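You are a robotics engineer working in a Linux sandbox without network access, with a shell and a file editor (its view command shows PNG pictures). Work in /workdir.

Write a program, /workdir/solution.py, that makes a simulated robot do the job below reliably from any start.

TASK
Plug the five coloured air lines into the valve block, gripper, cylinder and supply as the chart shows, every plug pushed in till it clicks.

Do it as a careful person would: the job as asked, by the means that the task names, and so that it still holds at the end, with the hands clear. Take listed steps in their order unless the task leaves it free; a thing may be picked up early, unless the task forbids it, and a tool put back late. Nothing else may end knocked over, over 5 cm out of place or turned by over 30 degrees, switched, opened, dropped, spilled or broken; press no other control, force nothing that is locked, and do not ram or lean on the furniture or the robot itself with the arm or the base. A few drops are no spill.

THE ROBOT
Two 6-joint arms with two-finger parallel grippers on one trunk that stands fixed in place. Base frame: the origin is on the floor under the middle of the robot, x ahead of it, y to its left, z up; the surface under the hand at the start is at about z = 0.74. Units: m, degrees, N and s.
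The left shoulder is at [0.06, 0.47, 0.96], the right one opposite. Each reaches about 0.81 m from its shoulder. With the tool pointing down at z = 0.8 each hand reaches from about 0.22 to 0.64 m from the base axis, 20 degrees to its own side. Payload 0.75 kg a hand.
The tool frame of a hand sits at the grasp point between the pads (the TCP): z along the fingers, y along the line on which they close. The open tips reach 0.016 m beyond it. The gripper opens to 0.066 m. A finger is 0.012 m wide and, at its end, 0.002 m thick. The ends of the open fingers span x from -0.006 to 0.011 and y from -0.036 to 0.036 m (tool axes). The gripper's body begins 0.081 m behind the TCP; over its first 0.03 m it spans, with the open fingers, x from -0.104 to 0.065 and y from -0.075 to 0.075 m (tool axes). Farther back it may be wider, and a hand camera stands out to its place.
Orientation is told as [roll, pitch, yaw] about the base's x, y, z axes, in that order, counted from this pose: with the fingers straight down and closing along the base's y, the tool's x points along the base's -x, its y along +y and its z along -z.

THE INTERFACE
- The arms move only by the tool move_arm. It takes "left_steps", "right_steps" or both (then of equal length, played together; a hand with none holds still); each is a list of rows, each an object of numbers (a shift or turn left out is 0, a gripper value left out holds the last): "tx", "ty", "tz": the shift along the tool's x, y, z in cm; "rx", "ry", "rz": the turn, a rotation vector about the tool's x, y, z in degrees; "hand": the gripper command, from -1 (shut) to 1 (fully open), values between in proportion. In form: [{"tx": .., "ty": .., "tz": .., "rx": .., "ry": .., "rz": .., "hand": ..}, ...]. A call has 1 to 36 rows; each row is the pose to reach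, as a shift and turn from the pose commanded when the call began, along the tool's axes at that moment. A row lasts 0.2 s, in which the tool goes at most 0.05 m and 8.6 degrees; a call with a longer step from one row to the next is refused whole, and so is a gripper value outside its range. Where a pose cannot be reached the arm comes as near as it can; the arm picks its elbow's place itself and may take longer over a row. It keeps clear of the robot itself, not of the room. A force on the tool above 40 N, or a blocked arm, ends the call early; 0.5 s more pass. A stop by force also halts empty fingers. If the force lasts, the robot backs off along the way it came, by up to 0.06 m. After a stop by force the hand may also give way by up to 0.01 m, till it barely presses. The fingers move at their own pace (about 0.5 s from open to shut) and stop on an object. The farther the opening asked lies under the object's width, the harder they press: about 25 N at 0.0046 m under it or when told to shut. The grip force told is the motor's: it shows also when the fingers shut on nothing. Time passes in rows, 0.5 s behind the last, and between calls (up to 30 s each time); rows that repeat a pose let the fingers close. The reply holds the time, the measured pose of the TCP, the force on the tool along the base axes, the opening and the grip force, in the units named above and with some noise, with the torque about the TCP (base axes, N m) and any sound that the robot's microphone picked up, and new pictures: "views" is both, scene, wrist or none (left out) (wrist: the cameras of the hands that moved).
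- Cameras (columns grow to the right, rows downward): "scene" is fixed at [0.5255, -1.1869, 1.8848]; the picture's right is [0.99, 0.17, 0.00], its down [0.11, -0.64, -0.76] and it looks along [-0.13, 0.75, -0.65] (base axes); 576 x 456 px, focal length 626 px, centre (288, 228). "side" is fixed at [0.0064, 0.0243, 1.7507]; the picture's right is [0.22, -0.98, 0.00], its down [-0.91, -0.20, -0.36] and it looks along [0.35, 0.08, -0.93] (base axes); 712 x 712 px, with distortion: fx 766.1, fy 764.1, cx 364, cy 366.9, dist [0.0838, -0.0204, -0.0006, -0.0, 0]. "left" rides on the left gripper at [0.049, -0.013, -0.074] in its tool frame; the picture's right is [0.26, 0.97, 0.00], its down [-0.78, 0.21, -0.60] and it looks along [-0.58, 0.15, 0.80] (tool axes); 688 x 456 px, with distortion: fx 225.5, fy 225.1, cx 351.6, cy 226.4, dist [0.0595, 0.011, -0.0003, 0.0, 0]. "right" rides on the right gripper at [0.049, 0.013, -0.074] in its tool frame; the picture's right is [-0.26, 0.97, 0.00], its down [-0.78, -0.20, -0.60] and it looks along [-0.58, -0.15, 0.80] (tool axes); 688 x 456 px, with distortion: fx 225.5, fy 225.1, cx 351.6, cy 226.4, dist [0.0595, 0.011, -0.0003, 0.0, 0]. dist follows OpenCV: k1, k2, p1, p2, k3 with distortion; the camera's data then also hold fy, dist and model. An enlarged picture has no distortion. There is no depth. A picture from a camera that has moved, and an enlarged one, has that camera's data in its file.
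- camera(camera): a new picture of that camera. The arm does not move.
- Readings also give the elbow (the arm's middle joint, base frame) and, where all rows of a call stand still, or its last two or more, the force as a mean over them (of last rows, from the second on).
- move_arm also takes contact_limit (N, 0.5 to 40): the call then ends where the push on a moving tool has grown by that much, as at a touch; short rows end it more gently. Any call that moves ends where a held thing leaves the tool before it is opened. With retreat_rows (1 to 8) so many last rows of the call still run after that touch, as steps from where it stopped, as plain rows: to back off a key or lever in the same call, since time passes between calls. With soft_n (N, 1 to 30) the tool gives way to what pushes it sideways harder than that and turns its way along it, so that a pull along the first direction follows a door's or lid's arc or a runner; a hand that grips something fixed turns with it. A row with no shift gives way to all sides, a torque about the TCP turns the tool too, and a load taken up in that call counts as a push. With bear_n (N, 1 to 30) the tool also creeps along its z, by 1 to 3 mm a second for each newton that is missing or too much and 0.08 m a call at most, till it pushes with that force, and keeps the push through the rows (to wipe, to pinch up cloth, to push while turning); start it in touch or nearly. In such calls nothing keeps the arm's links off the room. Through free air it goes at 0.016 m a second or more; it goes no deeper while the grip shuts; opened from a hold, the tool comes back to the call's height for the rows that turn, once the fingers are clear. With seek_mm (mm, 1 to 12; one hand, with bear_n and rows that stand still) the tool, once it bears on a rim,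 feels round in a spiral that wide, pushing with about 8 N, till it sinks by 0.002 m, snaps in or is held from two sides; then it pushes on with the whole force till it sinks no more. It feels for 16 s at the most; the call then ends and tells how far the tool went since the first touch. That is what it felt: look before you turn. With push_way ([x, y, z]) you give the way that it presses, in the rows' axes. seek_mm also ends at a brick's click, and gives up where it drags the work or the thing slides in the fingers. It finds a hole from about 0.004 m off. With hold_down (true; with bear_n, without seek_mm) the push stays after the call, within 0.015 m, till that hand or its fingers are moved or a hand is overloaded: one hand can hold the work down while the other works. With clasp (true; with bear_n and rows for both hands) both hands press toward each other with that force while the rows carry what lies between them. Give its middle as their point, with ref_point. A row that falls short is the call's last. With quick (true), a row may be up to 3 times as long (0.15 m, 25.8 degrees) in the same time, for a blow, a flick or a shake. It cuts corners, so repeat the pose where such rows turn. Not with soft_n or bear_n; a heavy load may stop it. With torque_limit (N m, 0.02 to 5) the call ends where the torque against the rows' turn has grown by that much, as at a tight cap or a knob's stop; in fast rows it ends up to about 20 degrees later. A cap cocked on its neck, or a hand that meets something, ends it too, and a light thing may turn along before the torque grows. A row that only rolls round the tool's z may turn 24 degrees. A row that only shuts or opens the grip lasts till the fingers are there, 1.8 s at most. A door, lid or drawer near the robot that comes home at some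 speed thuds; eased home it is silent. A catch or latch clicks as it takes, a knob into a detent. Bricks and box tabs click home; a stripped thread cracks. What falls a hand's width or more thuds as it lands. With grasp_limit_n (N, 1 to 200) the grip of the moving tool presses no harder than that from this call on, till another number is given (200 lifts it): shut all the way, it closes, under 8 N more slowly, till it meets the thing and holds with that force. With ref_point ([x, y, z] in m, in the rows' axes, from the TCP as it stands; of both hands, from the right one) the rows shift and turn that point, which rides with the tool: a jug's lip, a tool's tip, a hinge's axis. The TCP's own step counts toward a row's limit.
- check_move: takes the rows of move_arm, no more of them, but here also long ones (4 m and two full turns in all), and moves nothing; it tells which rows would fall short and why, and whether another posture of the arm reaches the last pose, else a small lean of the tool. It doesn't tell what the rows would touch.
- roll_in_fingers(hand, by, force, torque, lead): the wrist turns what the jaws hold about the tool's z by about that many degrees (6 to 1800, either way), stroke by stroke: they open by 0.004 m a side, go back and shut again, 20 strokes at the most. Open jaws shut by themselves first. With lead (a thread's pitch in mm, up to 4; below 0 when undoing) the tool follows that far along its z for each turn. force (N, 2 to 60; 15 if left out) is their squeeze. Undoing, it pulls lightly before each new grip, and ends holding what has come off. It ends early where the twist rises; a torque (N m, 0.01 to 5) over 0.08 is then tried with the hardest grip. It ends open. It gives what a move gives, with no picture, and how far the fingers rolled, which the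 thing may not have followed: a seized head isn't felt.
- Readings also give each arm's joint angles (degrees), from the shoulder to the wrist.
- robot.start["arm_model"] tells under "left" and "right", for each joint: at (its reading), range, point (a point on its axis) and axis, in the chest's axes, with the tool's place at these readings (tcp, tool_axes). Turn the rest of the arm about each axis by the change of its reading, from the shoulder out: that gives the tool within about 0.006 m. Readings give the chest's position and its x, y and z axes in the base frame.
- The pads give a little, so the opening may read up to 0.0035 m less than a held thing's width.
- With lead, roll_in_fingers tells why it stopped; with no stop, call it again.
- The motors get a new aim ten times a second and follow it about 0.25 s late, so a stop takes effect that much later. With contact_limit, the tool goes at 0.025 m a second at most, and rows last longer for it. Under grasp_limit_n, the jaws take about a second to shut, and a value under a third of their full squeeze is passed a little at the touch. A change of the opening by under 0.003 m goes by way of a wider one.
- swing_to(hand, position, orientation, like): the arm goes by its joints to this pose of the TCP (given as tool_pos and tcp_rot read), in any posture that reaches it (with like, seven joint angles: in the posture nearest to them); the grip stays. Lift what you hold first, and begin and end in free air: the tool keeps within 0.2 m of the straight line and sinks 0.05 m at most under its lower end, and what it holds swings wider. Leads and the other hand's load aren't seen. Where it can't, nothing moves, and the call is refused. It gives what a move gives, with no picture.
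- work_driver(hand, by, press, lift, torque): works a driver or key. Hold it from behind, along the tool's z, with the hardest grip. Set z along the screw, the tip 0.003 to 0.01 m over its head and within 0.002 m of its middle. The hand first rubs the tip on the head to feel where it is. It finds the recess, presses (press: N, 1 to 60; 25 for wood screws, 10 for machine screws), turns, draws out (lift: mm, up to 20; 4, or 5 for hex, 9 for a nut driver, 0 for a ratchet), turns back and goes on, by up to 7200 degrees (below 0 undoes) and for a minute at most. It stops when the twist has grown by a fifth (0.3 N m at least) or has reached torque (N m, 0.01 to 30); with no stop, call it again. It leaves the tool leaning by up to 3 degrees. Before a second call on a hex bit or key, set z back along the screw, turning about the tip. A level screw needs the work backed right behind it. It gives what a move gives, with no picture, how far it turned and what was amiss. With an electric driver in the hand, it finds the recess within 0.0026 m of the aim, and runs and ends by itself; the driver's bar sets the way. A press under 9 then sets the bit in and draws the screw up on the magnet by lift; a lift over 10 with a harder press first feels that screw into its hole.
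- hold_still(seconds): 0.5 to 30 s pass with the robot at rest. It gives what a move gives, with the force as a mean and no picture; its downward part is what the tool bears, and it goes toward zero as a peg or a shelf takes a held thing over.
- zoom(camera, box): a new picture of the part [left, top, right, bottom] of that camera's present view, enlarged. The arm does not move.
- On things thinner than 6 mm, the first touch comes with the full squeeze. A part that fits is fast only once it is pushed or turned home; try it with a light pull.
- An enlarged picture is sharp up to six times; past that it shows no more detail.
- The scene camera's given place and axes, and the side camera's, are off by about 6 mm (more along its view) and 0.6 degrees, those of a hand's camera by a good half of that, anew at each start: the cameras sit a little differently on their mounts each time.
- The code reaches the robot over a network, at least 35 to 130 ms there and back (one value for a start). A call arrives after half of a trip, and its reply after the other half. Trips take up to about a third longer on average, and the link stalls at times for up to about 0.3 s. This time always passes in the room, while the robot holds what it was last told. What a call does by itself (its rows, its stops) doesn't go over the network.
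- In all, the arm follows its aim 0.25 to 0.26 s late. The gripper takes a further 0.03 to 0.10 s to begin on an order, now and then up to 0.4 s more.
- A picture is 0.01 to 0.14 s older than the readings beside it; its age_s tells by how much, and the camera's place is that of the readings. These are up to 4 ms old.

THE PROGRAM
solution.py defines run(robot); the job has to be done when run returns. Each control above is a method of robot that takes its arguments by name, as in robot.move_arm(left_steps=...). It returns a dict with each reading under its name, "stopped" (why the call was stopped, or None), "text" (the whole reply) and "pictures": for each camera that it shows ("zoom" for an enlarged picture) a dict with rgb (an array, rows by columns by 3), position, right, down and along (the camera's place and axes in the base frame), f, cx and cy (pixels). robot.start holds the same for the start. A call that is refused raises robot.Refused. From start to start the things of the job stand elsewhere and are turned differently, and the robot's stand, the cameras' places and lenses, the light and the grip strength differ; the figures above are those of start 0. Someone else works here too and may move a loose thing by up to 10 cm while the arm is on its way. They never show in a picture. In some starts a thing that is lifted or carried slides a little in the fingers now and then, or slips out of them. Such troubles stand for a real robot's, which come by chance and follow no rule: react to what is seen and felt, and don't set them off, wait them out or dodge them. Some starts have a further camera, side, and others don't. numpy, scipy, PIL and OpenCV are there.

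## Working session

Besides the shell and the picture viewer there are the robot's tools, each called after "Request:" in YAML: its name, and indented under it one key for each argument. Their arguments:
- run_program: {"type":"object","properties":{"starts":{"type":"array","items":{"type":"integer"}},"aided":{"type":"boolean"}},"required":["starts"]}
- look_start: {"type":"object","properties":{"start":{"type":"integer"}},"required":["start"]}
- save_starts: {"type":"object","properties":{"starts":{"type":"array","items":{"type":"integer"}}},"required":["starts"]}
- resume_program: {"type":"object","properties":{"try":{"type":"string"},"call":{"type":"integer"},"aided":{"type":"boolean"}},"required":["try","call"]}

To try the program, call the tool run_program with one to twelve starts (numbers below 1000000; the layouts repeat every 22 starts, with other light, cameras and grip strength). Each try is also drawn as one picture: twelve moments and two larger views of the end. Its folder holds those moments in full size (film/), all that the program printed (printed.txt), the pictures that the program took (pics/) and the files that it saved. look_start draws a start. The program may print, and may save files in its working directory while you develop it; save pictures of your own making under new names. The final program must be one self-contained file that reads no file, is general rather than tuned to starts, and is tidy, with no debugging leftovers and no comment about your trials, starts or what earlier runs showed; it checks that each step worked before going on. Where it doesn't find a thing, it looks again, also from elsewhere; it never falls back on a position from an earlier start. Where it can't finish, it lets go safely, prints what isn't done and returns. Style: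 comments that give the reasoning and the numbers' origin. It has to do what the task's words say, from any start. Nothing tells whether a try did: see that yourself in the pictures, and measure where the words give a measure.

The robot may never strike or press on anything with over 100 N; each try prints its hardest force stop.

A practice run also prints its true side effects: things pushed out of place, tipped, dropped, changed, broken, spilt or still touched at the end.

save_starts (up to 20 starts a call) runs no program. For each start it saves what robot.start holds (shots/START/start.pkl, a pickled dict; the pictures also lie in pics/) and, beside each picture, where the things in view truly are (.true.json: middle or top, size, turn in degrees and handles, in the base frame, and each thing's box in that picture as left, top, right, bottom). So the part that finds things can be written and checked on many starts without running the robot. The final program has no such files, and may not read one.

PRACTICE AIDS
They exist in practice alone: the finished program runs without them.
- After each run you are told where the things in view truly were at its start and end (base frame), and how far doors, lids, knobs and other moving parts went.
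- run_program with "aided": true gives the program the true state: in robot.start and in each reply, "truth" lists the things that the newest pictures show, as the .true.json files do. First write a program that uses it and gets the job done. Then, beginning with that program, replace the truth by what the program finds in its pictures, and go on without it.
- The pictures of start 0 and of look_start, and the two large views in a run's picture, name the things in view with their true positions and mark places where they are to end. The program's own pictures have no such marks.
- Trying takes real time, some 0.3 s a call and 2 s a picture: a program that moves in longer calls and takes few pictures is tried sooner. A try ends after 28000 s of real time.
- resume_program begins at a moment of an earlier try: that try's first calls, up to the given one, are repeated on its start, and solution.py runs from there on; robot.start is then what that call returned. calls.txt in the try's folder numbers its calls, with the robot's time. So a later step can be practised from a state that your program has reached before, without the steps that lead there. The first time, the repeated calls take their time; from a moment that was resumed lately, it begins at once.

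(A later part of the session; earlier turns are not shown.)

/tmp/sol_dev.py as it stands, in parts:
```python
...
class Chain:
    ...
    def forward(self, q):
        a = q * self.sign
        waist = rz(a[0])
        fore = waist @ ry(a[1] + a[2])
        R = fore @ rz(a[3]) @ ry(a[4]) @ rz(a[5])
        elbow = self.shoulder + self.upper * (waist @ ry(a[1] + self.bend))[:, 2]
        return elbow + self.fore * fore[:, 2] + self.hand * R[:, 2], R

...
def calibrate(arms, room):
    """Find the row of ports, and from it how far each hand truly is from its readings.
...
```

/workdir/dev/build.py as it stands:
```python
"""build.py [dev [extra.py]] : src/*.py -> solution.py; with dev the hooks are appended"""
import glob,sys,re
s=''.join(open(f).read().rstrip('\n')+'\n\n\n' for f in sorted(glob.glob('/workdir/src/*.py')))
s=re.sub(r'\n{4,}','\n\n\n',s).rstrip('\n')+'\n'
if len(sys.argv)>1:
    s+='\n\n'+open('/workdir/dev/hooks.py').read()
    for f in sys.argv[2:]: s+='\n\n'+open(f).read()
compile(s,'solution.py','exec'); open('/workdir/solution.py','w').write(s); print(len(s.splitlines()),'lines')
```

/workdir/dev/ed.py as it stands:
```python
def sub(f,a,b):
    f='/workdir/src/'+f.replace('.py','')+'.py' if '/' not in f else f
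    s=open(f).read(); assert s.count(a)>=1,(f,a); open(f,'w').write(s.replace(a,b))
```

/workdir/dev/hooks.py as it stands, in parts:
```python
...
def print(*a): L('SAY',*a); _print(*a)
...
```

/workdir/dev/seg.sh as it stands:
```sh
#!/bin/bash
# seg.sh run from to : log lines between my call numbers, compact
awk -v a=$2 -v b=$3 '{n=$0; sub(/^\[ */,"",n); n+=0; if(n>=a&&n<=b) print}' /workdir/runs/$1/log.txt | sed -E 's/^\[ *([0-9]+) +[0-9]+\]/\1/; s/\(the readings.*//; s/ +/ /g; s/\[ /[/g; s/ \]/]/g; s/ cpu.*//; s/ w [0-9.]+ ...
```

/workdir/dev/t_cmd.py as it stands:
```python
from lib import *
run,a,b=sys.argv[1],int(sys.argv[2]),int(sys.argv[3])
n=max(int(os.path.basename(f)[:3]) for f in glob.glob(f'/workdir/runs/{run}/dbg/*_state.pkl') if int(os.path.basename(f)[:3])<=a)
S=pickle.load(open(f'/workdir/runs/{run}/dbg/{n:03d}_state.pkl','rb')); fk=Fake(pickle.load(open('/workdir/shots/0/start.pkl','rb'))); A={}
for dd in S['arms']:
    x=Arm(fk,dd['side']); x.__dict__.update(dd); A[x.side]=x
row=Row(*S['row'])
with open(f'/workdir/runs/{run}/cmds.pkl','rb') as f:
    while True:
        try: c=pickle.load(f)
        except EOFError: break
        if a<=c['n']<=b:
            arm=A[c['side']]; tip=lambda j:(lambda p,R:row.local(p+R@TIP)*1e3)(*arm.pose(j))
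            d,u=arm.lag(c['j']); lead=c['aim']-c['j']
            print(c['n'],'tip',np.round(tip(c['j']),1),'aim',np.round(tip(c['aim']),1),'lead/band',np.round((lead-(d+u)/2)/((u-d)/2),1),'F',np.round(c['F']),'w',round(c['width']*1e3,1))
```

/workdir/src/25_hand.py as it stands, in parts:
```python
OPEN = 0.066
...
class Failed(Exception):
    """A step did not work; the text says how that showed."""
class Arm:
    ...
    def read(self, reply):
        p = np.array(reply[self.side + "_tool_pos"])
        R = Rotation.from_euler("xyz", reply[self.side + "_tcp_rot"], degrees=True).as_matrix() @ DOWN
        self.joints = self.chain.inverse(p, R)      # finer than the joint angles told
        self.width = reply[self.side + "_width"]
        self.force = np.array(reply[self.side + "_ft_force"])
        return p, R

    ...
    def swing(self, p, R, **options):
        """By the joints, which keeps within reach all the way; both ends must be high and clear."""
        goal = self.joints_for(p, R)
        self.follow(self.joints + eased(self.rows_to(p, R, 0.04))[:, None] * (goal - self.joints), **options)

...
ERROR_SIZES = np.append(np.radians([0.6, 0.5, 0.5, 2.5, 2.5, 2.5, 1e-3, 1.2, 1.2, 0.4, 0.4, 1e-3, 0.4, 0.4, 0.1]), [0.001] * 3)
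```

View /workdir/v/a.png

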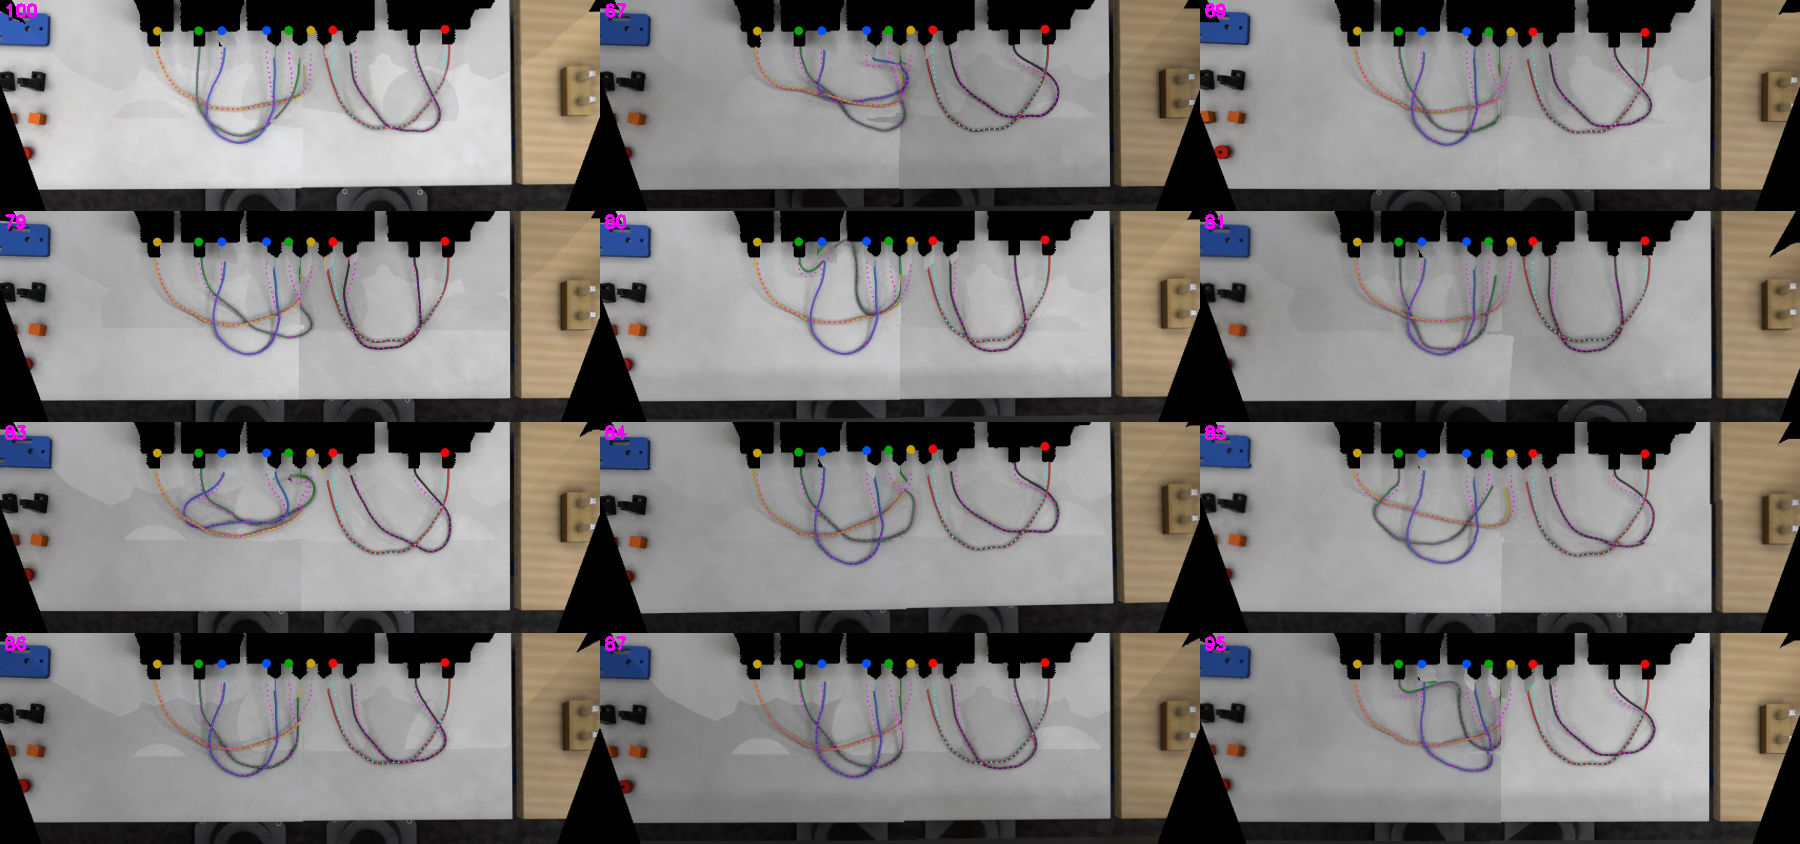

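```bash
cd /workdir/dev; python3 t_cmd.py 031_start67 308 314; ./seg.sh 031_start86 88 99; grep "^\[ 97" ../runs/031_start86/log.txt | cut -c1-250; python3 t_cmd.py 031_start86 94 99; ./seg.sh 031_start87 243 254; ./seg.sh 031_start83 44 54
```

```text
308 tip [ -98.4 -319.7   43.7] aim [ -98.3 -316.5   44.4] lead/band [ 0.7  0.5 -0.4  3.7 -0.6 -4. ] F [-7. -5.  3.] w 24.3
310 tip [ -96.8 -310.6   17.4] aim [ -98.7 -306.8   16.8] lead/band [ 2.7  0.8 -0.6  1.5  0.   0.2] F [-8. -6.  3.] w 14.5
311 tip [ -97.2 -304.5    4. ] aim [ -98.3 -299.5    1.9] lead/band [ 2.9  1.  -0.5  3.4 -2.  -2.4] F [-7. -6.  6.] w 14.2
312 tip [ -96.8 -304.4    3.9] aim [ -98.6 -299.6   -1.1] lead/band [ 2.8  1.4 -0.3  5.4 -3.  -4.3] F [-10.  -9.  11.] w 15.0
313 tip [ -97.9 -303.7    4.1] aim [ -97.9 -303.7    4.1] lead/band [0.  0.4 0.  0.  0.  0. ] F [-3. -2.  1.] w 9.7
314 tip [ -97.9 -303.7    4.1] aim [ -97.9 -303.7    4.1] lead/band [ 0.2  0.4 -0.1 -0.8  0.2  1. ] F [3. 1. 0.] w 13.9
88 settle [-0.8 0.8 1.4] F [8.2 6.5 -6.6]
88 push from [-4.8 0.8 1.4] [0. 0.2 0.3]
89 at [1.5 1.1 -1.] F [-15.3 -12.1 5.7]
90 at [3.5 1. -0.8] F [-19.2 -12.1 4.2]
91 at [5.3 0.8 -1.] F [-20.6 -10.5 3.2]
92 at [5.8 0.8 -1.1] F [-22.3 -9.2 5.1]
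93 at [6. 0.8 -1.1] F [-20.6 -5.2 2.]
94 at [7.4 0.6 -1.1] F [-19.2 -2.5 0.8]
95 at [8.6 0.8 -1.3] F [-16. 1.9 -1.7]
96 heard snap
96 at [10.2 0.3 -1.] F [-16.3 2.5 -2.]
97 STOP stopped in row 1 (right hand): the arm was blocked; the commanded pose is now the measured one
97 at [10. 0.4 -0.5] F [2.1 1. 0.8]
97 pushed True
98 grip 24.00 -> 23.90 tip z 37.29 F [-3.8 -1.3 0.9]
[ 97   150] STOP stopped in row 1 (right hand): the arm was blocked; the commanded pose is now the measured one
[ 97   150]    at [10.   0.4 -0.5] F [2.1 1.  0.8] w 13.00
[ 97   150]  pushed True
94 tip [ -16.  -246.1   36.6] aim [  48.  -299.5   49. ] lead/band [-43.4   0.5  -3.2  -4.9  -1.9   3.4] F [-19.  -2.   1.] w 13.0
95 tip [ -14.8 -245.9   36.4] aim [  55.  -306.2   50.5] lead/band [-47.9   0.2  -2.8  -5.3  -2.6   4.1] F [-16.   2.  -2.] w 13.0
96 tip [ -13.1 -246.4   36.7] aim [  59.6 -310.6   51.4] lead/band [-50.7   0.2  -2.9  -5.5  -2.    3. ] F [-16.   2.  -2.] w 13.0
97 tip [ -13.3 -246.3   37.2] aim [ -13.3 -246.3   37.2] lead/band [0.  0.5 0.  0.  0.  0. ] F [2. 1. 1.] w 13.0
98 tip [ -13.7 -246.1   37.3] aim [ -13.3 -246.3   37.2] lead/band [ 0.2  0.5 -0.  -2.1 -0.2  1.8] F [-4. -1.  1.] w 23.9
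99 tip [ -39.7 -288.5   87.5] aim [ -37.5 -290.5   99.4] lead/band [-0.8 -1.3  1.4 -3.6 -1.5  3.4] F [14. 11. -7.] w 23.9
245 scene [238, 240, 243, 245] yel:SS435 gre:SS435 blu:LL430 red:LL430 bla:LL430
245 MOVE blue plug left [-156.1 -43.9] 70 t/l [20. -10.] w/a [22. -7.] -> CLOSE
246 grip 24.00 -> 23.90 tip z 337.24 F [-8. 6.1 -4.7]
248 hover like 0.97 share 0.88 moved [-0.6 -0.1 0.1] [2. 0.3 0.9] vs truth [2.8 -0.6 0.1]
250 settle [1.4 -1.7 -0.1] F [0.1 0.4 -7.3]
251 settle [0.7 0.2 -0.1] F [0.5 -1.2 5.2]
252 grip 0.00 -> 15.80 tip z 4.69 F [-1.9 0.3 4.3]
253 grip 22.00 -> 21.70 tip z 5.28 F [2. -4.6 7.1]
253 SAY Trying again, as the fingers did not close on the blue plug alone.
44 scene [37, 39, 42, 44] yel:LL430 gre:LL435 blu:LL425 red:LL430 bla:LL425
44 MOVE green hose left [-14.1 -43.] 90 t/l [5. -22.] w/a [14. 0.] -> [-75. -50.]
45 grip 24.00 -> 23.60 tip z 335.93 F [-10.5 6.6 -6.8]
47 hose moved [-3. 0. 0.] 0.00
49 settle [0.3 -0.3 -1.] F [10.8 -6.1 -6.1]
51 settle [-0.5 -1.1 3.1] F [-3.2 1.4 3.7]
53 grip 0.00 -> 0.10 tip z 4.34 F [-10.4 5.4 10.5]
54 grip 14.00 -> 13.60 tip z 4.97 F [-2.5 2.1 8.4]
54 SAY Trying again, as the fingers did not close on the green hose alone.
```

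```bash
cd /workdir/dev; cat > t_click.py <<'E'
import glob,re,sys,collections
S=collections.defaultdict(list)
for d in sorted(sum((glob.glob(f'/workdir/runs/{r}_start*') for r in sys.argv[1:]),[])):
    for l in open(d+'/log.txt'):
        m=re.search(r'MOVE \w+ \w+ (\w+) .*-> (\S+)',l)
        if m: key=(m[2],m[1])
        if 'push from' in l: F=[]; k=None
        m=re.search(r' at \[ *(\S+) +(\S+) +(\S+) *\] F \[ *(\S+)',l)
        if m: F.append((float(m[1]),float(m[4])))
        if 'heard snap' in l and k is None: k=len(F)
        if 'pushed' in l:
            # steps after the last approach
            back=max([i for i in range(1,len(F)-1) if F[i][0]<F[i-1][0]-2.5],default=-1)
            S[key].append(str(k-back-1) if 'True' in l else 'x')
for k in sorted(S): print(k,''.join(sorted(S[k])))
E
python3 t_click.py 029 030 031
```

```text
('A', 'left') 3333333444444444444445555556x
('A', 'right') 3444444
('AIR', 'left') 222333333333333333344444444444445556
('B', 'left') 333334444444455
('B', 'right') 344444445555555555677x
('C', 'left') 2233344444455x
('C', 'right') 33333444444444444455555xxxxxxxxxxxxxxxxxxxx
('CLOSE', 'left') 222333333333333444444444444444444555xx
('D', 'left') 3444455x
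('D', 'right') 33333333333333344444444555567xxx
('OPEN', 'left') 233333333444444444444444444455555566
('P', 'left') 233444445555
('P', 'right') 333333334444444444555556
('PULL', 'right') 223333333444444444444444444555555566
('PUSH', 'right') 223333333333344444444444444444445555x
```

```bash
cd /workdir/dev; grep -h calibrated ../runs/02[3-9]_start*/log.txt ../runs/03*_start*/log.txt | sed -E 's/.*rms //' | sort | uniq -c | sort -k2 -n | tail -8; grep -h calibrated ../runs/02[3-9]_start*/log.txt ../runs/03*_start*/log.txt | sed -E 's/.*rms \S+ //' | sort | uniq -c
cat > /tmp/e3.py <<'E'
import sys; sys.path.insert(0,'/workdir/dev')
from ed import sub
sub('25_hand','''            rows = []
            for self.aim in poses[first:first + 36]:
                p, R = self.chain.forward(self.aim)
''','''            batch, rows = poses[first:first + 36], []
            for joints in batch:
                p, R = self.chain.forward(joints)
''')
sub('25_hand','''            self.read(reply)
            self.clicked |=''','''            self.read(reply)
            self.aim = batch[-1].copy()
            self.clicked |=''')
sub('55_survey','''    sightings = {}
    for arm in arms:
        arm.swing(*arm.rest, width=OPEN)
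''','''    sightings, room.row, room.working = {}, None, None
    for arm in arms:
        arm.errors = np.zeros(len(ERROR_SIZES))
        arm.swing(*arm.rest, width=OPEN)
''')
sub('55_survey','''                break


def survey''','''                break
        if len(sightings[arm]) < 4 or miss > 0.002:    # worse than that, the fingers would miss a plug
            raise Failed(f"the {arm.side} hand's pictures of the ports do not agree")


def survey''')
sub('80_run','''        calibrate(arms, room)
''','''        try:
            calibrate(arms, room)
        except Failed as why:
            print(f"Trying again, as {why}.")
            calibrate(arms, room)
''')
E
python3 /tmp/e3.py; cd ..; python3 dev/build.py dev
```

```text
      3 0.33 [8, 8]
      2 0.35 [8, 8]
      1 0.36 [7, 8]
      1 0.36 [8, 8]
      1 0.37 [7, 8]
      2 0.37 [8, 8]
      1 0.38 [8, 8]
      1 0.39 [7, 8]
      1 [10, 7]
      1 [7, 7]
     11 [7, 8]
      1 [8, 10]
      3 [8, 7]
     37 [8, 8]
1792 lines
```

Request:
run_program:
  starts: [110,112,114,115,116,118,119,120,121,126,117,122]
  aided: true

```text
start 110: the program ran to its end; ended at 657 s after 465 calls; force stops 0; side effects: none; picture: runs/032_start110/film.png
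truly, at the start (base frame, m): red air line middle [0.243, 0.086, 0.743]; red hose plug middle [0.259, 0.322, 0.747], turned -13.0 degrees; red hose plug middle [0.227, -0.151, 0.747], turned -12.0 degrees; blue air line middle [0.32, 0.213, 0.743]; blue hose plug middle [0.339, 0.45, 0.747], turned -12.0 degrees; blue hose plug middle [0.301, -0.023, 0.747], turned -13.0 degrees; yellow air line middle [0.411, 0.201, 0.743]; yellow hose plug middle [0.373, 0.436, 0.747], turned 4.0 degrees; yellow hose plug middle [0.45, -0.033, 0.747], turned 5.0 degrees; black air line middle [0.441, 0.01, 0.743]; black hose plug middle [0.451, 0.247, 0.747], turned -6.0 degrees; black hose plug middle [0.424, -0.227, 0.747], turned -11.0 degrees; green air line middle [0.468, 0.162, 0.743]; green hose plug middle [0.442, 0.397, 0.747], turned -3.0 degrees; green hose plug middle [0.494, -0.074, 0.747], turned -2.0 degrees; snap-on finger middle [0.408, 0.616, 0.764], turned -96.0 degrees
truly, at the end (base frame, m): red air line middle [0.374, -0.041, 0.76]; red hose plug middle [0.489, 0.058, 0.779], turned -1.0 degrees; red hose plug middle [0.489, -0.155, 0.779], turned -97.0 degrees; blue air line middle [0.368, 0.234, 0.758]; blue hose plug middle [0.488, 0.268, 0.779], turned 9.0 degrees; blue hose plug middle [0.489, 0.184, 0.779], turned 175.0 degrees; yellow air line middle [0.39, 0.244, 0.757]; yellow hose plug middle [0.489, 0.39, 0.779], turned -13.0 degrees; yellow hose plug middle [0.489, 0.1, 0.78], turned -28.0 degrees; black air line middle [0.369, -0.049, 0.757]; black hose plug middle [0.489, 0.016, 0.78], turned -84.0 degrees; black hose plug middle [0.489, -0.095, 0.78], turned -154.0 degrees; green air line middle [0.37, 0.225, 0.756]; green hose plug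 middle [0.489, 0.312, 0.779], turned 31.0 degrees; green hose plug middle [0.489, 0.142, 0.78], turned -132.0 degrees; model forearm middle [0.441, -0.494, 0.922], turned to 120.0 degrees (shut 0.0, open 120.0)
truly, parts that move: model forearm turns from 0 (shut) to 120 (open) degrees: 120 at the start, 120 to 120 on the way, 120 at the end
All ten plugs have clicked in and are seen to be home.

start 112: the program ran to its end; ended at 547 s after 411 calls; force stops 0; side effects: none; picture: runs/032_start112/film.png
truly, at the start (base frame, m): red air line middle [0.318, -0.027, 0.743]; red hose plug middle [0.312, 0.211, 0.747], turned -5.0 degrees; red hose plug middle [0.327, -0.264, 0.747], turned 1.0 degrees; blue air line middle [0.277, 0.036, 0.743]; blue hose plug middle [0.272, 0.273, 0.747], turned -7.0 degrees; blue hose plug middle [0.281, -0.202, 0.747], turned -7.0 degrees; yellow air line middle [0.404, 0.04, 0.744]; yellow hose plug middle [0.456, 0.269, 0.747], turned -6.0 degrees; yellow hose plug middle [0.332, -0.185, 0.747], turned 168.0 degrees; black air line middle [0.379, 0.018, 0.743]; black hose plug middle [0.356, 0.254, 0.747], turned -8.0 degrees; black hose plug middle [0.398, -0.217, 0.747], turned -14.0 degrees; green air line middle [0.409, 0.148, 0.744]; green hose plug middle [0.398, 0.382, 0.747], turned -19.0 degrees; green hose plug middle [0.446, -0.085, 0.747], turned -3.0 degrees
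truly, at the end (base frame, m): red air line middle [0.374, -0.095, 0.76]; red hose plug middle [0.488, 0.009, 0.781], turned 109.0 degrees; red hose plug middle [0.489, -0.205, 0.779], turned -166.0 degrees; blue air line middle [0.37, 0.165, 0.758]; blue hose plug middle [0.489, 0.218, 0.78], turned 42.0 degrees; blue hose plug middle [0.489, 0.134, 0.78], turned -141.0 degrees; yellow air line middle [0.389, 0.196, 0.757]; yellow hose plug middle [0.489, 0.34, 0.78], turned -90.0 degrees; yellow hose plug middle [0.489, 0.05, 0.78], turned -90.0 degrees; black air line middle [0.374, -0.113, 0.757]; black hose plug middle [0.489, -0.034, 0.78], turned 88.0 degrees; black hose plug middle [0.489, -0.145, 0.779], turned 176.0 degrees; green air line middle [0.388, 0.211, 0.759]; green hose plug middle [0.488, 0.262, 0.78], turned -89.0 degrees; green hose plug middle [0.489, 0.092, 0.78], turned -43.0 degrees; model forearm middle [0.441, -0.544, 0.922], turned to 120.0 degrees (shut 0.0, open 120.0)
truly, parts that move: model forearm turns from 0 (shut) to 120 (open) degrees: 120 at the start, 120 to 120 on the way, 120 at the end
All ten plugs have clicked in and are seen to be home.

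start 114: the program ran to its end; ended at 629 s after 451 calls; force stops 0; side effects: none; picture: runs/032_start114/film.png
truly, at the start (base frame, m): red air line middle [0.304, -0.003, 0.743]; red hose plug middle [0.298, 0.234, 0.747], turned -7.0 degrees; red hose plug middle [0.309, -0.24, 0.747], turned -7.0 degrees; blue air line middle [0.345, 0.032, 0.743]; blue hose plug middle [0.347, 0.27, 0.747], turned -8.0 degrees; blue hose plug middle [0.342, -0.205, 0.747], turned -9.0 degrees; yellow air line middle [0.502, 0.141, 0.743]; yellow hose plug middle [0.523, 0.378, 0.747], turned -14.0 degrees; yellow hose plug middle [0.48, -0.095, 0.747], turned -13.0 degrees; black air line middle [0.504, -0.09, 0.743]; black hose plug middle [0.522, 0.146, 0.747], turned -12.0 degrees; black hose plug middle [0.486, -0.327, 0.747], turned -12.0 degrees; green air line middle [0.451, 0.047, 0.743]; green hose plug middle [0.468, 0.284, 0.747], turned -12.0 degrees; green hose plug middle [0.435, -0.189, 0.747], turned -12.0 degrees; model finger middle [0.405, -0.5, 0.769], turned -90.0 degrees
truly, at the end (base frame, m): red air line middle [0.424, -0.148, 0.76]; red hose plug middle [0.539, -0.042, 0.78], turned 99.0 degrees; red hose plug middle [0.539, -0.255, 0.78], turned 113.0 degrees; blue air line middle [0.418, 0.127, 0.76]; blue hose plug middle [0.539, 0.168, 0.78], turned -56.0 degrees; blue hose plug middle [0.539, 0.084, 0.78], turned -110.0 degrees; yellow air line middle [0.44, 0.139, 0.757]; yellow hose plug middle [0.539, 0.289, 0.78], turned 90.0 degrees; yellow hose plug middle [0.539, 0.0, 0.78], turned 92.0 degrees; black air line middle [0.426, -0.168, 0.758]; black hose plug middle [0.539, -0.084, 0.78], turned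 -72.0 degrees; black hose plug middle [0.539, -0.195, 0.78], turned 92.0 degrees; green air line middle [0.421, 0.112, 0.758]; green hose plug middle [0.539, 0.212, 0.78], turned 96.0 degrees; green hose plug middle [0.539, 0.042, 0.779], turned -91.0 degrees; model forearm middle [0.491, -0.594, 0.922], turned to 120.0 degrees (shut 0.0, open 120.0)
truly, parts that move: model forearm turns from 0 (shut) to 120 (open) degrees: 120 at the start, 120 to 120 on the way, 120 at the end
All ten plugs have clicked in and are seen to be home.

start 115: the program ran to its end; ended at 665 s after 454 calls; force stops 0; side effects: none; picture: runs/032_start115/film.png
truly, at the start (base frame, m): red air line middle [0.262, 0.027, 0.743]; red hose plug middle [0.266, 0.264, 0.747], turned -10.0 degrees; red hose plug middle [0.258, -0.21, 0.747], turned -9.0 degrees; blue air line middle [0.301, 0.176, 0.743]; blue hose plug middle [0.299, 0.413, 0.747], turned -7.0 degrees; blue hose plug middle [0.303, -0.062, 0.747], turned -8.0 degrees; yellow air line middle [0.442, 0.013, 0.743]; yellow hose plug middle [0.434, 0.25, 0.747], turned -7.0 degrees; yellow hose plug middle [0.448, -0.224, 0.747], turned -6.0 degrees; black air line middle [0.359, 0.038, 0.743]; black hose plug middle [0.366, 0.275, 0.747], turned -12.0 degrees; black hose plug middle [0.361, -0.199, 0.747], turned -7.0 degrees; green air line middle [0.375, 0.121, 0.743]; green hose plug middle [0.333, 0.354, 0.747], turned 2.0 degrees; green hose plug middle [0.418, -0.112, 0.747], turned 4.0 degrees
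truly, at the end (base frame, m): red air line middle [0.375, -0.094, 0.759]; red hose plug middle [0.489, 0.009, 0.78], turned -97.0 degrees; red hose plug middle [0.489, -0.205, 0.78], turned -136.0 degrees; blue air line middle [0.368, 0.174, 0.758]; blue hose plug middle [0.489, 0.219, 0.779], turned 4.0 degrees; blue hose plug middle [0.489, 0.134, 0.779], turned -154.0 degrees; yellow air line middle [0.389, 0.193, 0.756]; yellow hose plug middle [0.489, 0.34, 0.78], turned 2.0 degrees; yellow hose plug middle [0.488, 0.05, 0.779], turned -152.0 degrees; black air line middle [0.366, -0.097, 0.761]; black hose plug middle [0.489, -0.034, 0.78], turned -89.0 degrees; black hose plug middle [0.488, -0.145, 0.78], turned -90.0 degrees; green air line middle [0.375, 0.152, 0.757]; green hose plug middle [0.489, 0.261, 0.779], turned 7.0 degrees; green hose plug middle [0.489, 0.092, 0.78], turned 99.0 degrees; model forearm middle [0.442, -0.544, 0.922], turned to 120.0 degrees (shut 0.0, open 120.0)
truly, parts that move: model forearm turns from 0 (shut) to 120 (open) degrees: 120 at the start, 120 to 120 on the way, 120 at the end
All ten plugs have clicked in and are seen to be home.

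start 116: the program ran to its end; ended at 846 s after 604 calls; force stops 1, the hardest at 40 N; side effects: none; picture: runs/032_start116/film.png
truly, at the start (base frame, m): red air line middle [0.287, -0.083, 0.743]; red hose plug middle [0.292, 0.154, 0.747], turned -8.0 degrees; red hose plug middle [0.281, -0.32, 0.747], turned -8.0 degrees; blue air line middle [0.311, 0.027, 0.743]; blue hose plug middle [0.325, 0.264, 0.747], turned -10.0 degrees; blue hose plug middle [0.297, -0.21, 0.747], turned -10.0 degrees; yellow air line middle [0.465, 0.089, 0.743]; yellow hose plug middle [0.423, 0.323, 0.747], turned 1.0 degrees; yellow hose plug middle [0.506, -0.144, 0.747], turned 2.0 degrees; black air line middle [0.437, -0.099, 0.743]; black hose plug middle [0.408, 0.136, 0.747], turned -1.0 degrees; black hose plug middle [0.466, -0.335, 0.747], turned -1.0 degrees; green air line middle [0.523, -0.031, 0.743]; green hose plug middle [0.529, 0.206, 0.747], turned -9.0 degrees; green hose plug middle [0.518, -0.268, 0.747], turned -9.0 degrees
truly, at the end (base frame, m): red air line middle [0.424, -0.147, 0.762]; red hose plug middle [0.539, -0.042, 0.781], turned 149.0 degrees; red hose plug middle [0.539, -0.255, 0.781], turned -23.0 degrees; blue air line middle [0.419, 0.135, 0.76]; blue hose plug middle [0.539, 0.168, 0.78], turned 100.0 degrees; blue hose plug middle [0.538, 0.084, 0.781], turned 37.0 degrees; yellow air line middle [0.439, 0.149, 0.76]; yellow hose plug middle [0.539, 0.29, 0.78], turned 82.0 degrees; yellow hose plug middle [0.539, 0.0, 0.779], turned -97.0 degrees; black air line middle [0.419, -0.143, 0.758]; black hose plug middle [0.539, -0.084, 0.78], turned -29.0 degrees; black hose plug middle [0.539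, -0.195, 0.78], turned 74.0 degrees; green air line middle [0.422, 0.108, 0.758]; green hose plug middle [0.539, 0.212, 0.78], turned 171.0 degrees; green hose plug middle [0.539, 0.042, 0.779], turned 144.0 degrees; model forearm middle [0.492, -0.594, 0.922], turned to 120.0 degrees (shut 0.0, open 120.0)
truly, parts that move: model forearm turns from 0 (shut) to 120 (open) degrees: 120 at the start, 120 to 120 on the way, 120 at the end
Trying again, as the green plug sits in the fingers so that it can't reach B.
Trying again, as the green plug sits in the fingers so that it can't reach B.
All ten plugs have clicked in and are seen to be home.

start 118: the program ran to its end; ended at 1388 s after 970 calls; force stops 5, the hardest at 51 N; side effects: gr finger1 tipped; al black hose a on the floor; al black hose b on the floor; gr finger1 on the floor; gr finger1 was pushed out of place; gr finger1 was dropped, not set down; picture: runs/032_start118/film.png
truly, at the start (base frame, m): red air line middle [0.33, -0.054, 0.743]; red hose plug middle [0.325, 0.183, 0.747], turned -5.0 degrees; red hose plug middle [0.334, -0.291, 0.747], turned -6.0 degrees; blue air line middle [0.37, 0.185, 0.744]; blue hose plug middle [0.395, 0.42, 0.747], turned -16.0 degrees; blue hose plug middle [0.341, -0.051, 0.747], turned -29.0 degrees; yellow air line middle [0.356, 0.05, 0.743]; yellow hose plug middle [0.332, 0.286, 0.747], turned -4.0 degrees; yellow hose plug middle [0.373, -0.186, 0.747], turned -12.0 degrees; black air line middle [0.529, -0.033, 0.743]; black hose plug middle [0.541, 0.204, 0.747], turned -11.0 degrees; black hose plug middle [0.516, -0.27, 0.747], turned -11.0 degrees; green air line middle [0.463, 0.119, 0.743]; green hose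 plug middle [0.423, 0.352, 0.747], turned 2.0 degrees; green hose plug middle [0.504, -0.115, 0.747], turned 2.0 degrees
truly, at the end (base frame, m): red air line middle [0.424, -0.147, 0.757]; red hose plug middle [0.539, -0.042, 0.78], turned 83.0 degrees; red hose plug middle [0.538, -0.255, 0.78], turned 157.0 degrees; blue air line middle [0.422, 0.146, 0.76]; blue hose plug middle [0.539, 0.168, 0.78], turned 53.0 degrees; blue hose plug middle [0.539, 0.084, 0.779], turned -97.0 degrees; yellow air line middle [0.436, 0.146, 0.765]; yellow hose plug middle [0.539, 0.29, 0.78], turned -71.0 degrees; yellow hose plug middle [0.538, 0.0, 0.78], turned -90.0 degrees; black air line middle [0.508, -0.414, 0.005]; black hose plug middle [0.407, -0.39, 0.007], turned 27.0 degrees; black hose plug middle [0.402, -0.333, 0.007], turned 87.0 degrees; green air line middle [0.42, 0.126, 0.758]; green hose plug middle [0.539, 0.212, 0.779], turned -89.0 degrees; green hose plug middle [0.538, 0.041, 0.78], turned -87.0 degrees; model forearm middle [0.491, -0.594, 0.922], turned to 120.0 degrees (shut 0.0, open 120.0)
truly, parts that move: model forearm turns from 0 (shut) to 120 (open) degrees: 120 at the start, 120 to 120 on the way, 120 at the end
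Trying again, as the fingers did not close on the black plug alone.
Trying again, as the fingers did not close on the black hose alone.
Trying again, as the fingers did not close on the black hose alone.
Trying again, as the fingers did not close on the black hose alone.
Trying again, as the fingers did not close on the black hose alone.
Trying again, as the fingers did not close on the black hose alone.
Trying again, as the fingers did not close on the black hose alone.
Trying again, as the arm was stopped.
Trying again, as the fingers did not close on the black hose alone.
Trying again, as the arm was stopped.
Trying again, as the fingers did not close on the black hose alone.
Trying again, as the fingers did not close on the black hose alone.
Trying again, as the fingers did not close on the black hose alone.
Trying again, as the fingers did not close on the black hose alone.
Trying again, as the fingers did not close on the black hose alone.
Trying again, as the fingers did not close on the black hose alone.
Trying again, as the black hose is not where it was seen.
Trying again, as the arm was stopped.
Trying again, as the fingers did not close on the black hose alone.
Trying again, as the fingers did not close on the black hose alone.
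Trying again, as the black hose is not where it was seen.
Trying again, as the fingers did not close on the black hose alone.
Trying again, as the fingers did not close on the black hose alone.
Trying again, as the fingers did not close on the black hose alone.
Not done: black in D, black in PUSH.

start 119: the program ran to its end; ended at 686 s after 505 calls; force stops 0; side effects: none; picture: runs/032_start119/film.png
truly, at the start (base frame, m): red air line middle [0.255, 0.043, 0.743]; red hose plug middle [0.263, 0.28, 0.747], turned -11.0 degrees; red hose plug middle [0.245, -0.194, 0.747], turned -11.0 degrees; blue air line middle [0.404, 0.199, 0.743]; blue hose plug middle [0.377, 0.434, 0.747], turned -4.0 degrees; blue hose plug middle [0.443, -0.035, 0.747], turned 0.0 degrees; yellow air line middle [0.46, 0.04, 0.743]; yellow hose plug middle [0.477, 0.277, 0.747], turned -12.0 degrees; yellow hose plug middle [0.442, -0.196, 0.747], turned -12.0 degrees; black air line middle [0.384, 0.054, 0.744]; black hose plug middle [0.441, 0.277, 0.747], turned -2.0 degrees; black hose plug middle [0.358, -0.167, 0.747], turned -3.0 degrees; green air line middle [0.386, 0.072, 0.743]; green hose plug middle [0.367, 0.308, 0.747], turned -6.0 degrees; green hose plug middle [0.409, -0.163, 0.747], turned -9.0 degrees; model finger middle [0.355, -0.4, 0.769], turned -90.0 degrees
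truly, at the end (base frame, m): red air line middle [0.373, -0.047, 0.76]; red hose plug middle [0.488, 0.058, 0.779], turned 33.0 degrees; red hose plug middle [0.489, -0.155, 0.78], turned 146.0 degrees; blue air line middle [0.369, 0.216, 0.758]; blue hose plug middle [0.489, 0.268, 0.779], turned 10.0 degrees; blue hose plug middle [0.489, 0.183, 0.779], turned -126.0 degrees; yellow air line middle [0.389, 0.241, 0.757]; yellow hose plug middle [0.489, 0.39, 0.779], turned 50.0 degrees; yellow hose plug middle [0.489, 0.1, 0.78], turned 99.0 degrees; black air line middle [0.368, -0.048, 0.757]; black hose plug middle [0.489, 0.016, 0.78], turned -84.0 degrees; black hose plug middle [0.488, -0.095, 0.78], turned 175.0 degrees; green air line middle [0.37, 0.22, 0.757]; green hose plug middle [0.489, 0.312, 0.779], turned -10.0 degrees; green hose plug middle [0.489, 0.142, 0.78], turned -121.0 degrees; model forearm middle [0.441, -0.494, 0.922], turned to 120.0 degrees (shut 0.0, open 120.0)
truly, parts that move: model forearm turns from 0 (shut) to 120 (open) degrees: 120 at the start, 120 to 120 on the way, 120 at the end
All ten plugs have clicked in and are seen to be home.

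start 120: the program ran to its end; ended at 635 s after 464 calls; force stops 0; side effects: none; picture: runs/032_start120/film.png
truly, at the start (base frame, m): red air line middle [0.251, -0.055, 0.744]; red hose plug middle [0.262, 0.179, 0.747], turned -95.0 degrees; red hose plug middle [0.26, -0.291, 0.747], turned -11.0 degrees; blue air line middle [0.254, 0.027, 0.743]; blue hose plug middle [0.229, 0.261, 0.747], turned -12.0 degrees; blue hose plug middle [0.279, -0.207, 0.747], turned -7.0 degrees; yellow air line middle [0.401, 0.131, 0.743]; yellow hose plug middle [0.368, 0.365, 0.747], turned -8.0 degrees; yellow hose plug middle [0.442, -0.102, 0.747], turned 3.0 degrees; black air line middle [0.464, 0.001, 0.743]; black hose plug middle [0.454, 0.238, 0.747], turned 16.0 degrees; black hose plug middle [0.472, -0.236, 0.747], turned -2.0 degrees; green air line middle [0.414, 0.032, 0.745]; green hose plug middle [0.484, 0.254, 0.748], turned -110.0 degrees; green hose plug middle [0.405, -0.2, 0.747], turned -6.0 degrees; snap-on finger middle [0.408, 0.566, 0.764], turned -96.0 degrees
truly, at the end (base frame, m): red air line middle [0.373, -0.102, 0.759]; red hose plug middle [0.489, 0.008, 0.779], turned -68.0 degrees; red hose plug middle [0.489, -0.205, 0.78], turned 135.0 degrees; blue air line middle [0.371, 0.15, 0.759]; blue hose plug middle [0.489, 0.218, 0.78], turned -86.0 degrees; blue hose plug middle [0.489, 0.133, 0.78], turned -87.0 degrees; yellow air line middle [0.392, 0.188, 0.757]; yellow hose plug middle [0.489, 0.34, 0.78], turned -89.0 degrees; yellow hose plug middle [0.489, 0.049, 0.78], turned -88.0 degrees; black air line middle [0.372, -0.096, 0.759]; black hose plug middle [0.489, -0.034, 0.78], turned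 -96.0 degrees; black hose plug middle [0.489, -0.145, 0.781], turned 85.0 degrees; green air line middle [0.37, 0.173, 0.758]; green hose plug middle [0.489, 0.262, 0.779], turned 86.0 degrees; green hose plug middle [0.489, 0.092, 0.78], turned 79.0 degrees; model forearm middle [0.441, -0.544, 0.922], turned to 120.0 degrees (shut 0.0, open 120.0)
truly, parts that move: model forearm turns from 0 (shut) to 120 (open) degrees: 120 at the start, 120 to 120 on the way, 120 at the end
All ten plugs have clicked in and are seen to be home.

start 121: the program ran to its end; ended at 650 s after 474 calls; force stops 0; side effects: none; picture: runs/032_start121/film.png
truly, at the start (base frame, m): red air line middle [0.295, -0.105, 0.743]; red hose plug middle [0.299, 0.133, 0.747], turned -10.0 degrees; red hose plug middle [0.291, -0.342, 0.747], turned -9.0 degrees; blue air line middle [0.401, 0.162, 0.743]; blue hose plug middle [0.457, 0.392, 0.747], turned -22.0 degrees; blue hose plug middle [0.345, -0.069, 0.747], turned -24.0 degrees; yellow air line middle [0.5, -0.031, 0.744]; yellow hose plug middle [0.474, 0.2, 0.747], turned -69.0 degrees; yellow hose plug middle [0.496, -0.264, 0.747], turned 4.0 degrees; black air line middle [0.471, 0.068, 0.746]; black hose plug middle [0.428, 0.301, 0.751], turned -174.0 degrees; black hose plug middle [0.542, -0.159, 0.747], turned 17.0 degrees; green air line middle [0.479, 0.047, 0.743]; green hose plug middle [0.509, 0.279, 0.747], turned -11.0 degrees; green hose plug middle [0.46, -0.187, 0.747], turned -4.0 degrees
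truly, at the end (base frame, m): red air line middle [0.424, -0.147, 0.758]; red hose plug middle [0.539, -0.042, 0.78], turned 80.0 degrees; red hose plug middle [0.538, -0.255, 0.78], turned 127.0 degrees; blue air line middle [0.421, 0.129, 0.755]; blue hose plug middle [0.539, 0.168, 0.78], turned 15.0 degrees; blue hose plug middle [0.539, 0.083, 0.779], turned -91.0 degrees; yellow air line middle [0.454, 0.122, 0.756]; yellow hose plug middle [0.539, 0.29, 0.779], turned -89.0 degrees; yellow hose plug middle [0.539, 0.0, 0.78], turned -92.0 degrees; black air line middle [0.439, -0.186, 0.759]; black hose plug middle [0.539, -0.084, 0.78], turned -55.0 degrees; black hose plug middle [0.539, -0.195, 0.78], turned 86.0 degrees; green air line middle [0.472, 0.081, 0.753]; green hose plug middle [0.539, 0.212, 0.779], turned 86.0 degrees; green hose plug middle [0.539, 0.042, 0.779], turned -93.0 degrees; model forearm middle [0.491, -0.594, 0.922], turned to 120.0 degrees (shut 0.0, open 120.0)
truly, parts that move: model forearm turns from 0 (shut) to 120 (open) degrees: 120 at the start, 120 to 120 on the way, 120 at the end
All ten plugs have clicked in and are seen to be home.

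start 126: the program ran to its end; ended at 1050 s after 739 calls; force stops 2, the hardest at 40 N; side effects: none; picture: runs/032_start126/film.png
truly, at the start (base frame, m): red air line middle [0.298, -0.028, 0.743]; red hose plug middle [0.316, 0.208, 0.747], turned -10.0 degrees; red hose plug middle [0.28, -0.265, 0.747], turned -10.0 degrees; blue air line middle [0.355, 0.222, 0.743]; blue hose plug middle [0.387, 0.448, 0.747], turned -5.0 degrees; blue hose plug middle [0.226, 0.054, 0.727], turned -162.0 degrees; yellow air line middle [0.331, -0.029, 0.745]; yellow hose plug middle [0.348, 0.205, 0.747], turned -107.0 degrees; yellow hose plug middle [0.334, -0.265, 0.747], turned -8.0 degrees; black air line middle [0.514, 0.117, 0.744]; black hose plug middle [0.52, 0.349, 0.747], turned 1.0 degrees; black hose plug middle [0.497, -0.115, 0.747], turned 3.0 degrees; green air line middle [0.49, 0.206, 0.743]; green hose plug middle [0.474, 0.442, 0.747], turned 0.0 degrees; green hose plug middle [0.524, -0.028, 0.747], turned 7.0 degrees
truly, at the end (base frame, m): red air line middle [0.424, -0.096, 0.757]; red hose plug middle [0.539, 0.008, 0.779], turned -68.0 degrees; red hose plug middle [0.539, -0.205, 0.78], turned -177.0 degrees; blue air line middle [0.499, 0.229, 0.753]; blue hose plug middle [0.539, 0.218, 0.78], turned -38.0 degrees; blue hose plug middle [0.538, 0.134, 0.78], turned -145.0 degrees; yellow air line middle [0.459, 0.163, 0.761]; yellow hose plug middle [0.539, 0.34, 0.78], turned 91.0 degrees; yellow hose plug middle [0.539, 0.05, 0.78], turned 89.0 degrees; black air line middle [0.418, -0.096, 0.759]; black hose plug middle [0.539, -0.034, 0.78], turned 90.0 degrees; black hose plug middle [0.539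, -0.145, 0.78], turned 130.0 degrees; green air line middle [0.458, 0.125, 0.757]; green hose plug middle [0.539, 0.262, 0.78], turned 84.0 degrees; green hose plug middle [0.539, 0.092, 0.78], turned 89.0 degrees; model forearm middle [0.492, -0.544, 0.922], turned to 120.0 degrees (shut 0.0, open 120.0)
truly, parts that move: model forearm turns from 0 (shut) to 120 (open) degrees: 120 at the start, 120 to 120 on the way, 120 at the end
Trying again, as the fingers did not close on the black hose alone.
Trying again, as the fingers did not close on the black hose alone.
Trying again, as the fingers did not close on the black hose alone.
Trying again, as the fingers did not close on the black hose alone.
Trying again, as the fingers did not close on the black hose alone.
Trying again, as the fingers did not close on the black hose alone.
Trying again, as the arm was stopped.
All ten plugs have clicked in and are seen to be home.

start 117: the program ran to its end; ended at 675 s after 480 calls; force stops 1, the hardest at 40 N; side effects: none; picture: runs/032_start117/film.png
truly, at the start (base frame, m): red air line middle [0.279, -0.186, 0.744]; red hose plug middle [0.318, 0.047, 0.747], turned -18.0 degrees; red hose plug middle [0.248, -0.421, 0.747], turned -12.0 degrees; blue air line middle [0.281, -0.119, 0.743]; blue hose plug middle [0.29, 0.11, 0.747], turned -25.0 degrees; blue hose plug middle [0.298, -0.354, 0.747], turned -10.0 degrees; yellow air line middle [0.325, -0.018, 0.743]; yellow hose plug middle [0.334, 0.219, 0.747], turned -11.0 degrees; yellow hose plug middle [0.315, -0.255, 0.747], turned -10.0 degrees; black air line middle [0.463, -0.096, 0.743]; black hose plug middle [0.466, 0.141, 0.747], turned -5.0 degrees;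 black hose plug middle [0.459, -0.334, 0.747], turned -5.0 degrees; green air line middle [0.413, 0.039, 0.743]; green hose plug middle [0.399, 0.275, 0.747], turned 2.0 degrees; green hose plug middle [0.391, -0.196, 0.747], turned -19.0 degrees; air line chart middle [0.69, -0.018, 0.873], turned -86.0 degrees
truly, at the end (base frame, m): red air line middle [0.373, -0.247, 0.76]; red hose plug middle [0.488, -0.142, 0.78], turned -87.0 degrees; red hose plug middle [0.489, -0.355, 0.78], turned -77.0 degrees; blue air line middle [0.369, 0.025, 0.758]; blue hose plug middle [0.489, 0.068, 0.78], turned 51.0 degrees; blue hose plug middle [0.489, -0.016, 0.78], turned -98.0 degrees; yellow air line middle [0.389, 0.043, 0.759]; yellow hose plug middle [0.488, 0.19, 0.78], turned 61.0 degrees; yellow hose plug middle [0.489, -0.1, 0.78], turned -87.0 degrees; black air line middle [0.373, -0.262, 0.758]; black hose plug middle [0.489, -0.184, 0.78], turned -145.0 degrees; black hose plug middle [0.488, -0.295, 0.78], turned 90.0 degrees; green air line middle [0.399, -0.014, 0.756]; green hose plug middle [0.488, 0.112, 0.779], turned 11.0 degrees; green hose plug middle [0.489, -0.058, 0.78], turned 119.0 degrees; red thumb nut middle [0.272, 0.44, 0.747], turned -90.0 degrees
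Trying again, as the fingers did not close on the red hose alone.
All ten plugs have clicked in and are seen to be home.

start 122: the program ran to its end; ended at 688 s after 476 calls; force stops 0; side effects: none; picture: runs/032_start122/film.png
truly, at the start (base frame, m): red air line middle [0.297, 0.005, 0.743]; red hose plug middle [0.289, 0.242, 0.747], turned -7.0 degrees; red hose plug middle [0.305, -0.232, 0.747], turned -7.0 degrees; blue air line middle [0.358, 0.13, 0.743]; blue hose plug middle [0.372, 0.366, 0.747], turned -12.0 degrees; blue hose plug middle [0.342, -0.107, 0.747], turned -12.0 degrees; yellow air line middle [0.471, 0.181, 0.743]; yellow hose plug middle [0.497, 0.416, 0.747], turned -19.0 degrees; yellow hose plug middle [0.437, -0.053, 0.747], turned -18.0 degrees; black air line middle [0.479, -0.026, 0.744]; black hose plug middle [0.431, 0.202, 0.747], turned -66.0 degrees; black hose plug middle [0.498, -0.261, 0.747], turned 4.0 degrees; green air line middle [0.515, 0.036, 0.744]; green hose plug middle [0.544, 0.271, 0.747], turned 173.0 degrees; green hose plug middle [0.523, -0.199, 0.747], turned 9.0 degrees; air line chart middle [0.726, -0.042, 0.873], turned -89.0 degrees
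truly, at the end (base frame, m): red air line middle [0.423, -0.097, 0.761]; red hose plug middle [0.538, 0.008, 0.78], turned -92.0 degrees; red hose plug middle [0.539, -0.205, 0.78], turned 27.0 degrees; blue air line middle [0.417, 0.179, 0.758]; blue hose plug middle [0.539, 0.218, 0.779], turned 3.0 degrees; blue hose plug middle [0.539, 0.134, 0.779], turned 174.0 degrees; yellow air line middle [0.441, 0.185, 0.756]; yellow hose plug middle [0.539, 0.339, 0.78], turned 70.0 degrees; yellow hose plug middle [0.539, 0.05, 0.78], turned 91.0 degrees; black air line middle [0.423, -0.116, 0.759]; black hose plug middle [0.539, -0.035, 0.78], turned 96.0 degrees; black hose plug middle [0.538, -0.145, 0.78], turned 75.0 degrees; green air line middle [0.423, 0.164, 0.758]; green hose plug middle [0.539, 0.262, 0.781], turned 92.0 degrees; green hose plug middle [0.539, 0.092, 0.78], turned 92.0 degrees; model forearm middle [0.491, -0.544, 0.922], turned to 120.0 degrees (shut 0.0, open 120.0)
truly, parts that move: model forearm turns from 0 (shut) to 120 (open) degrees: 120 at the start, 120 to 120 on the way, 120 at the end
All ten plugs have clicked in and are seen to be home.
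```

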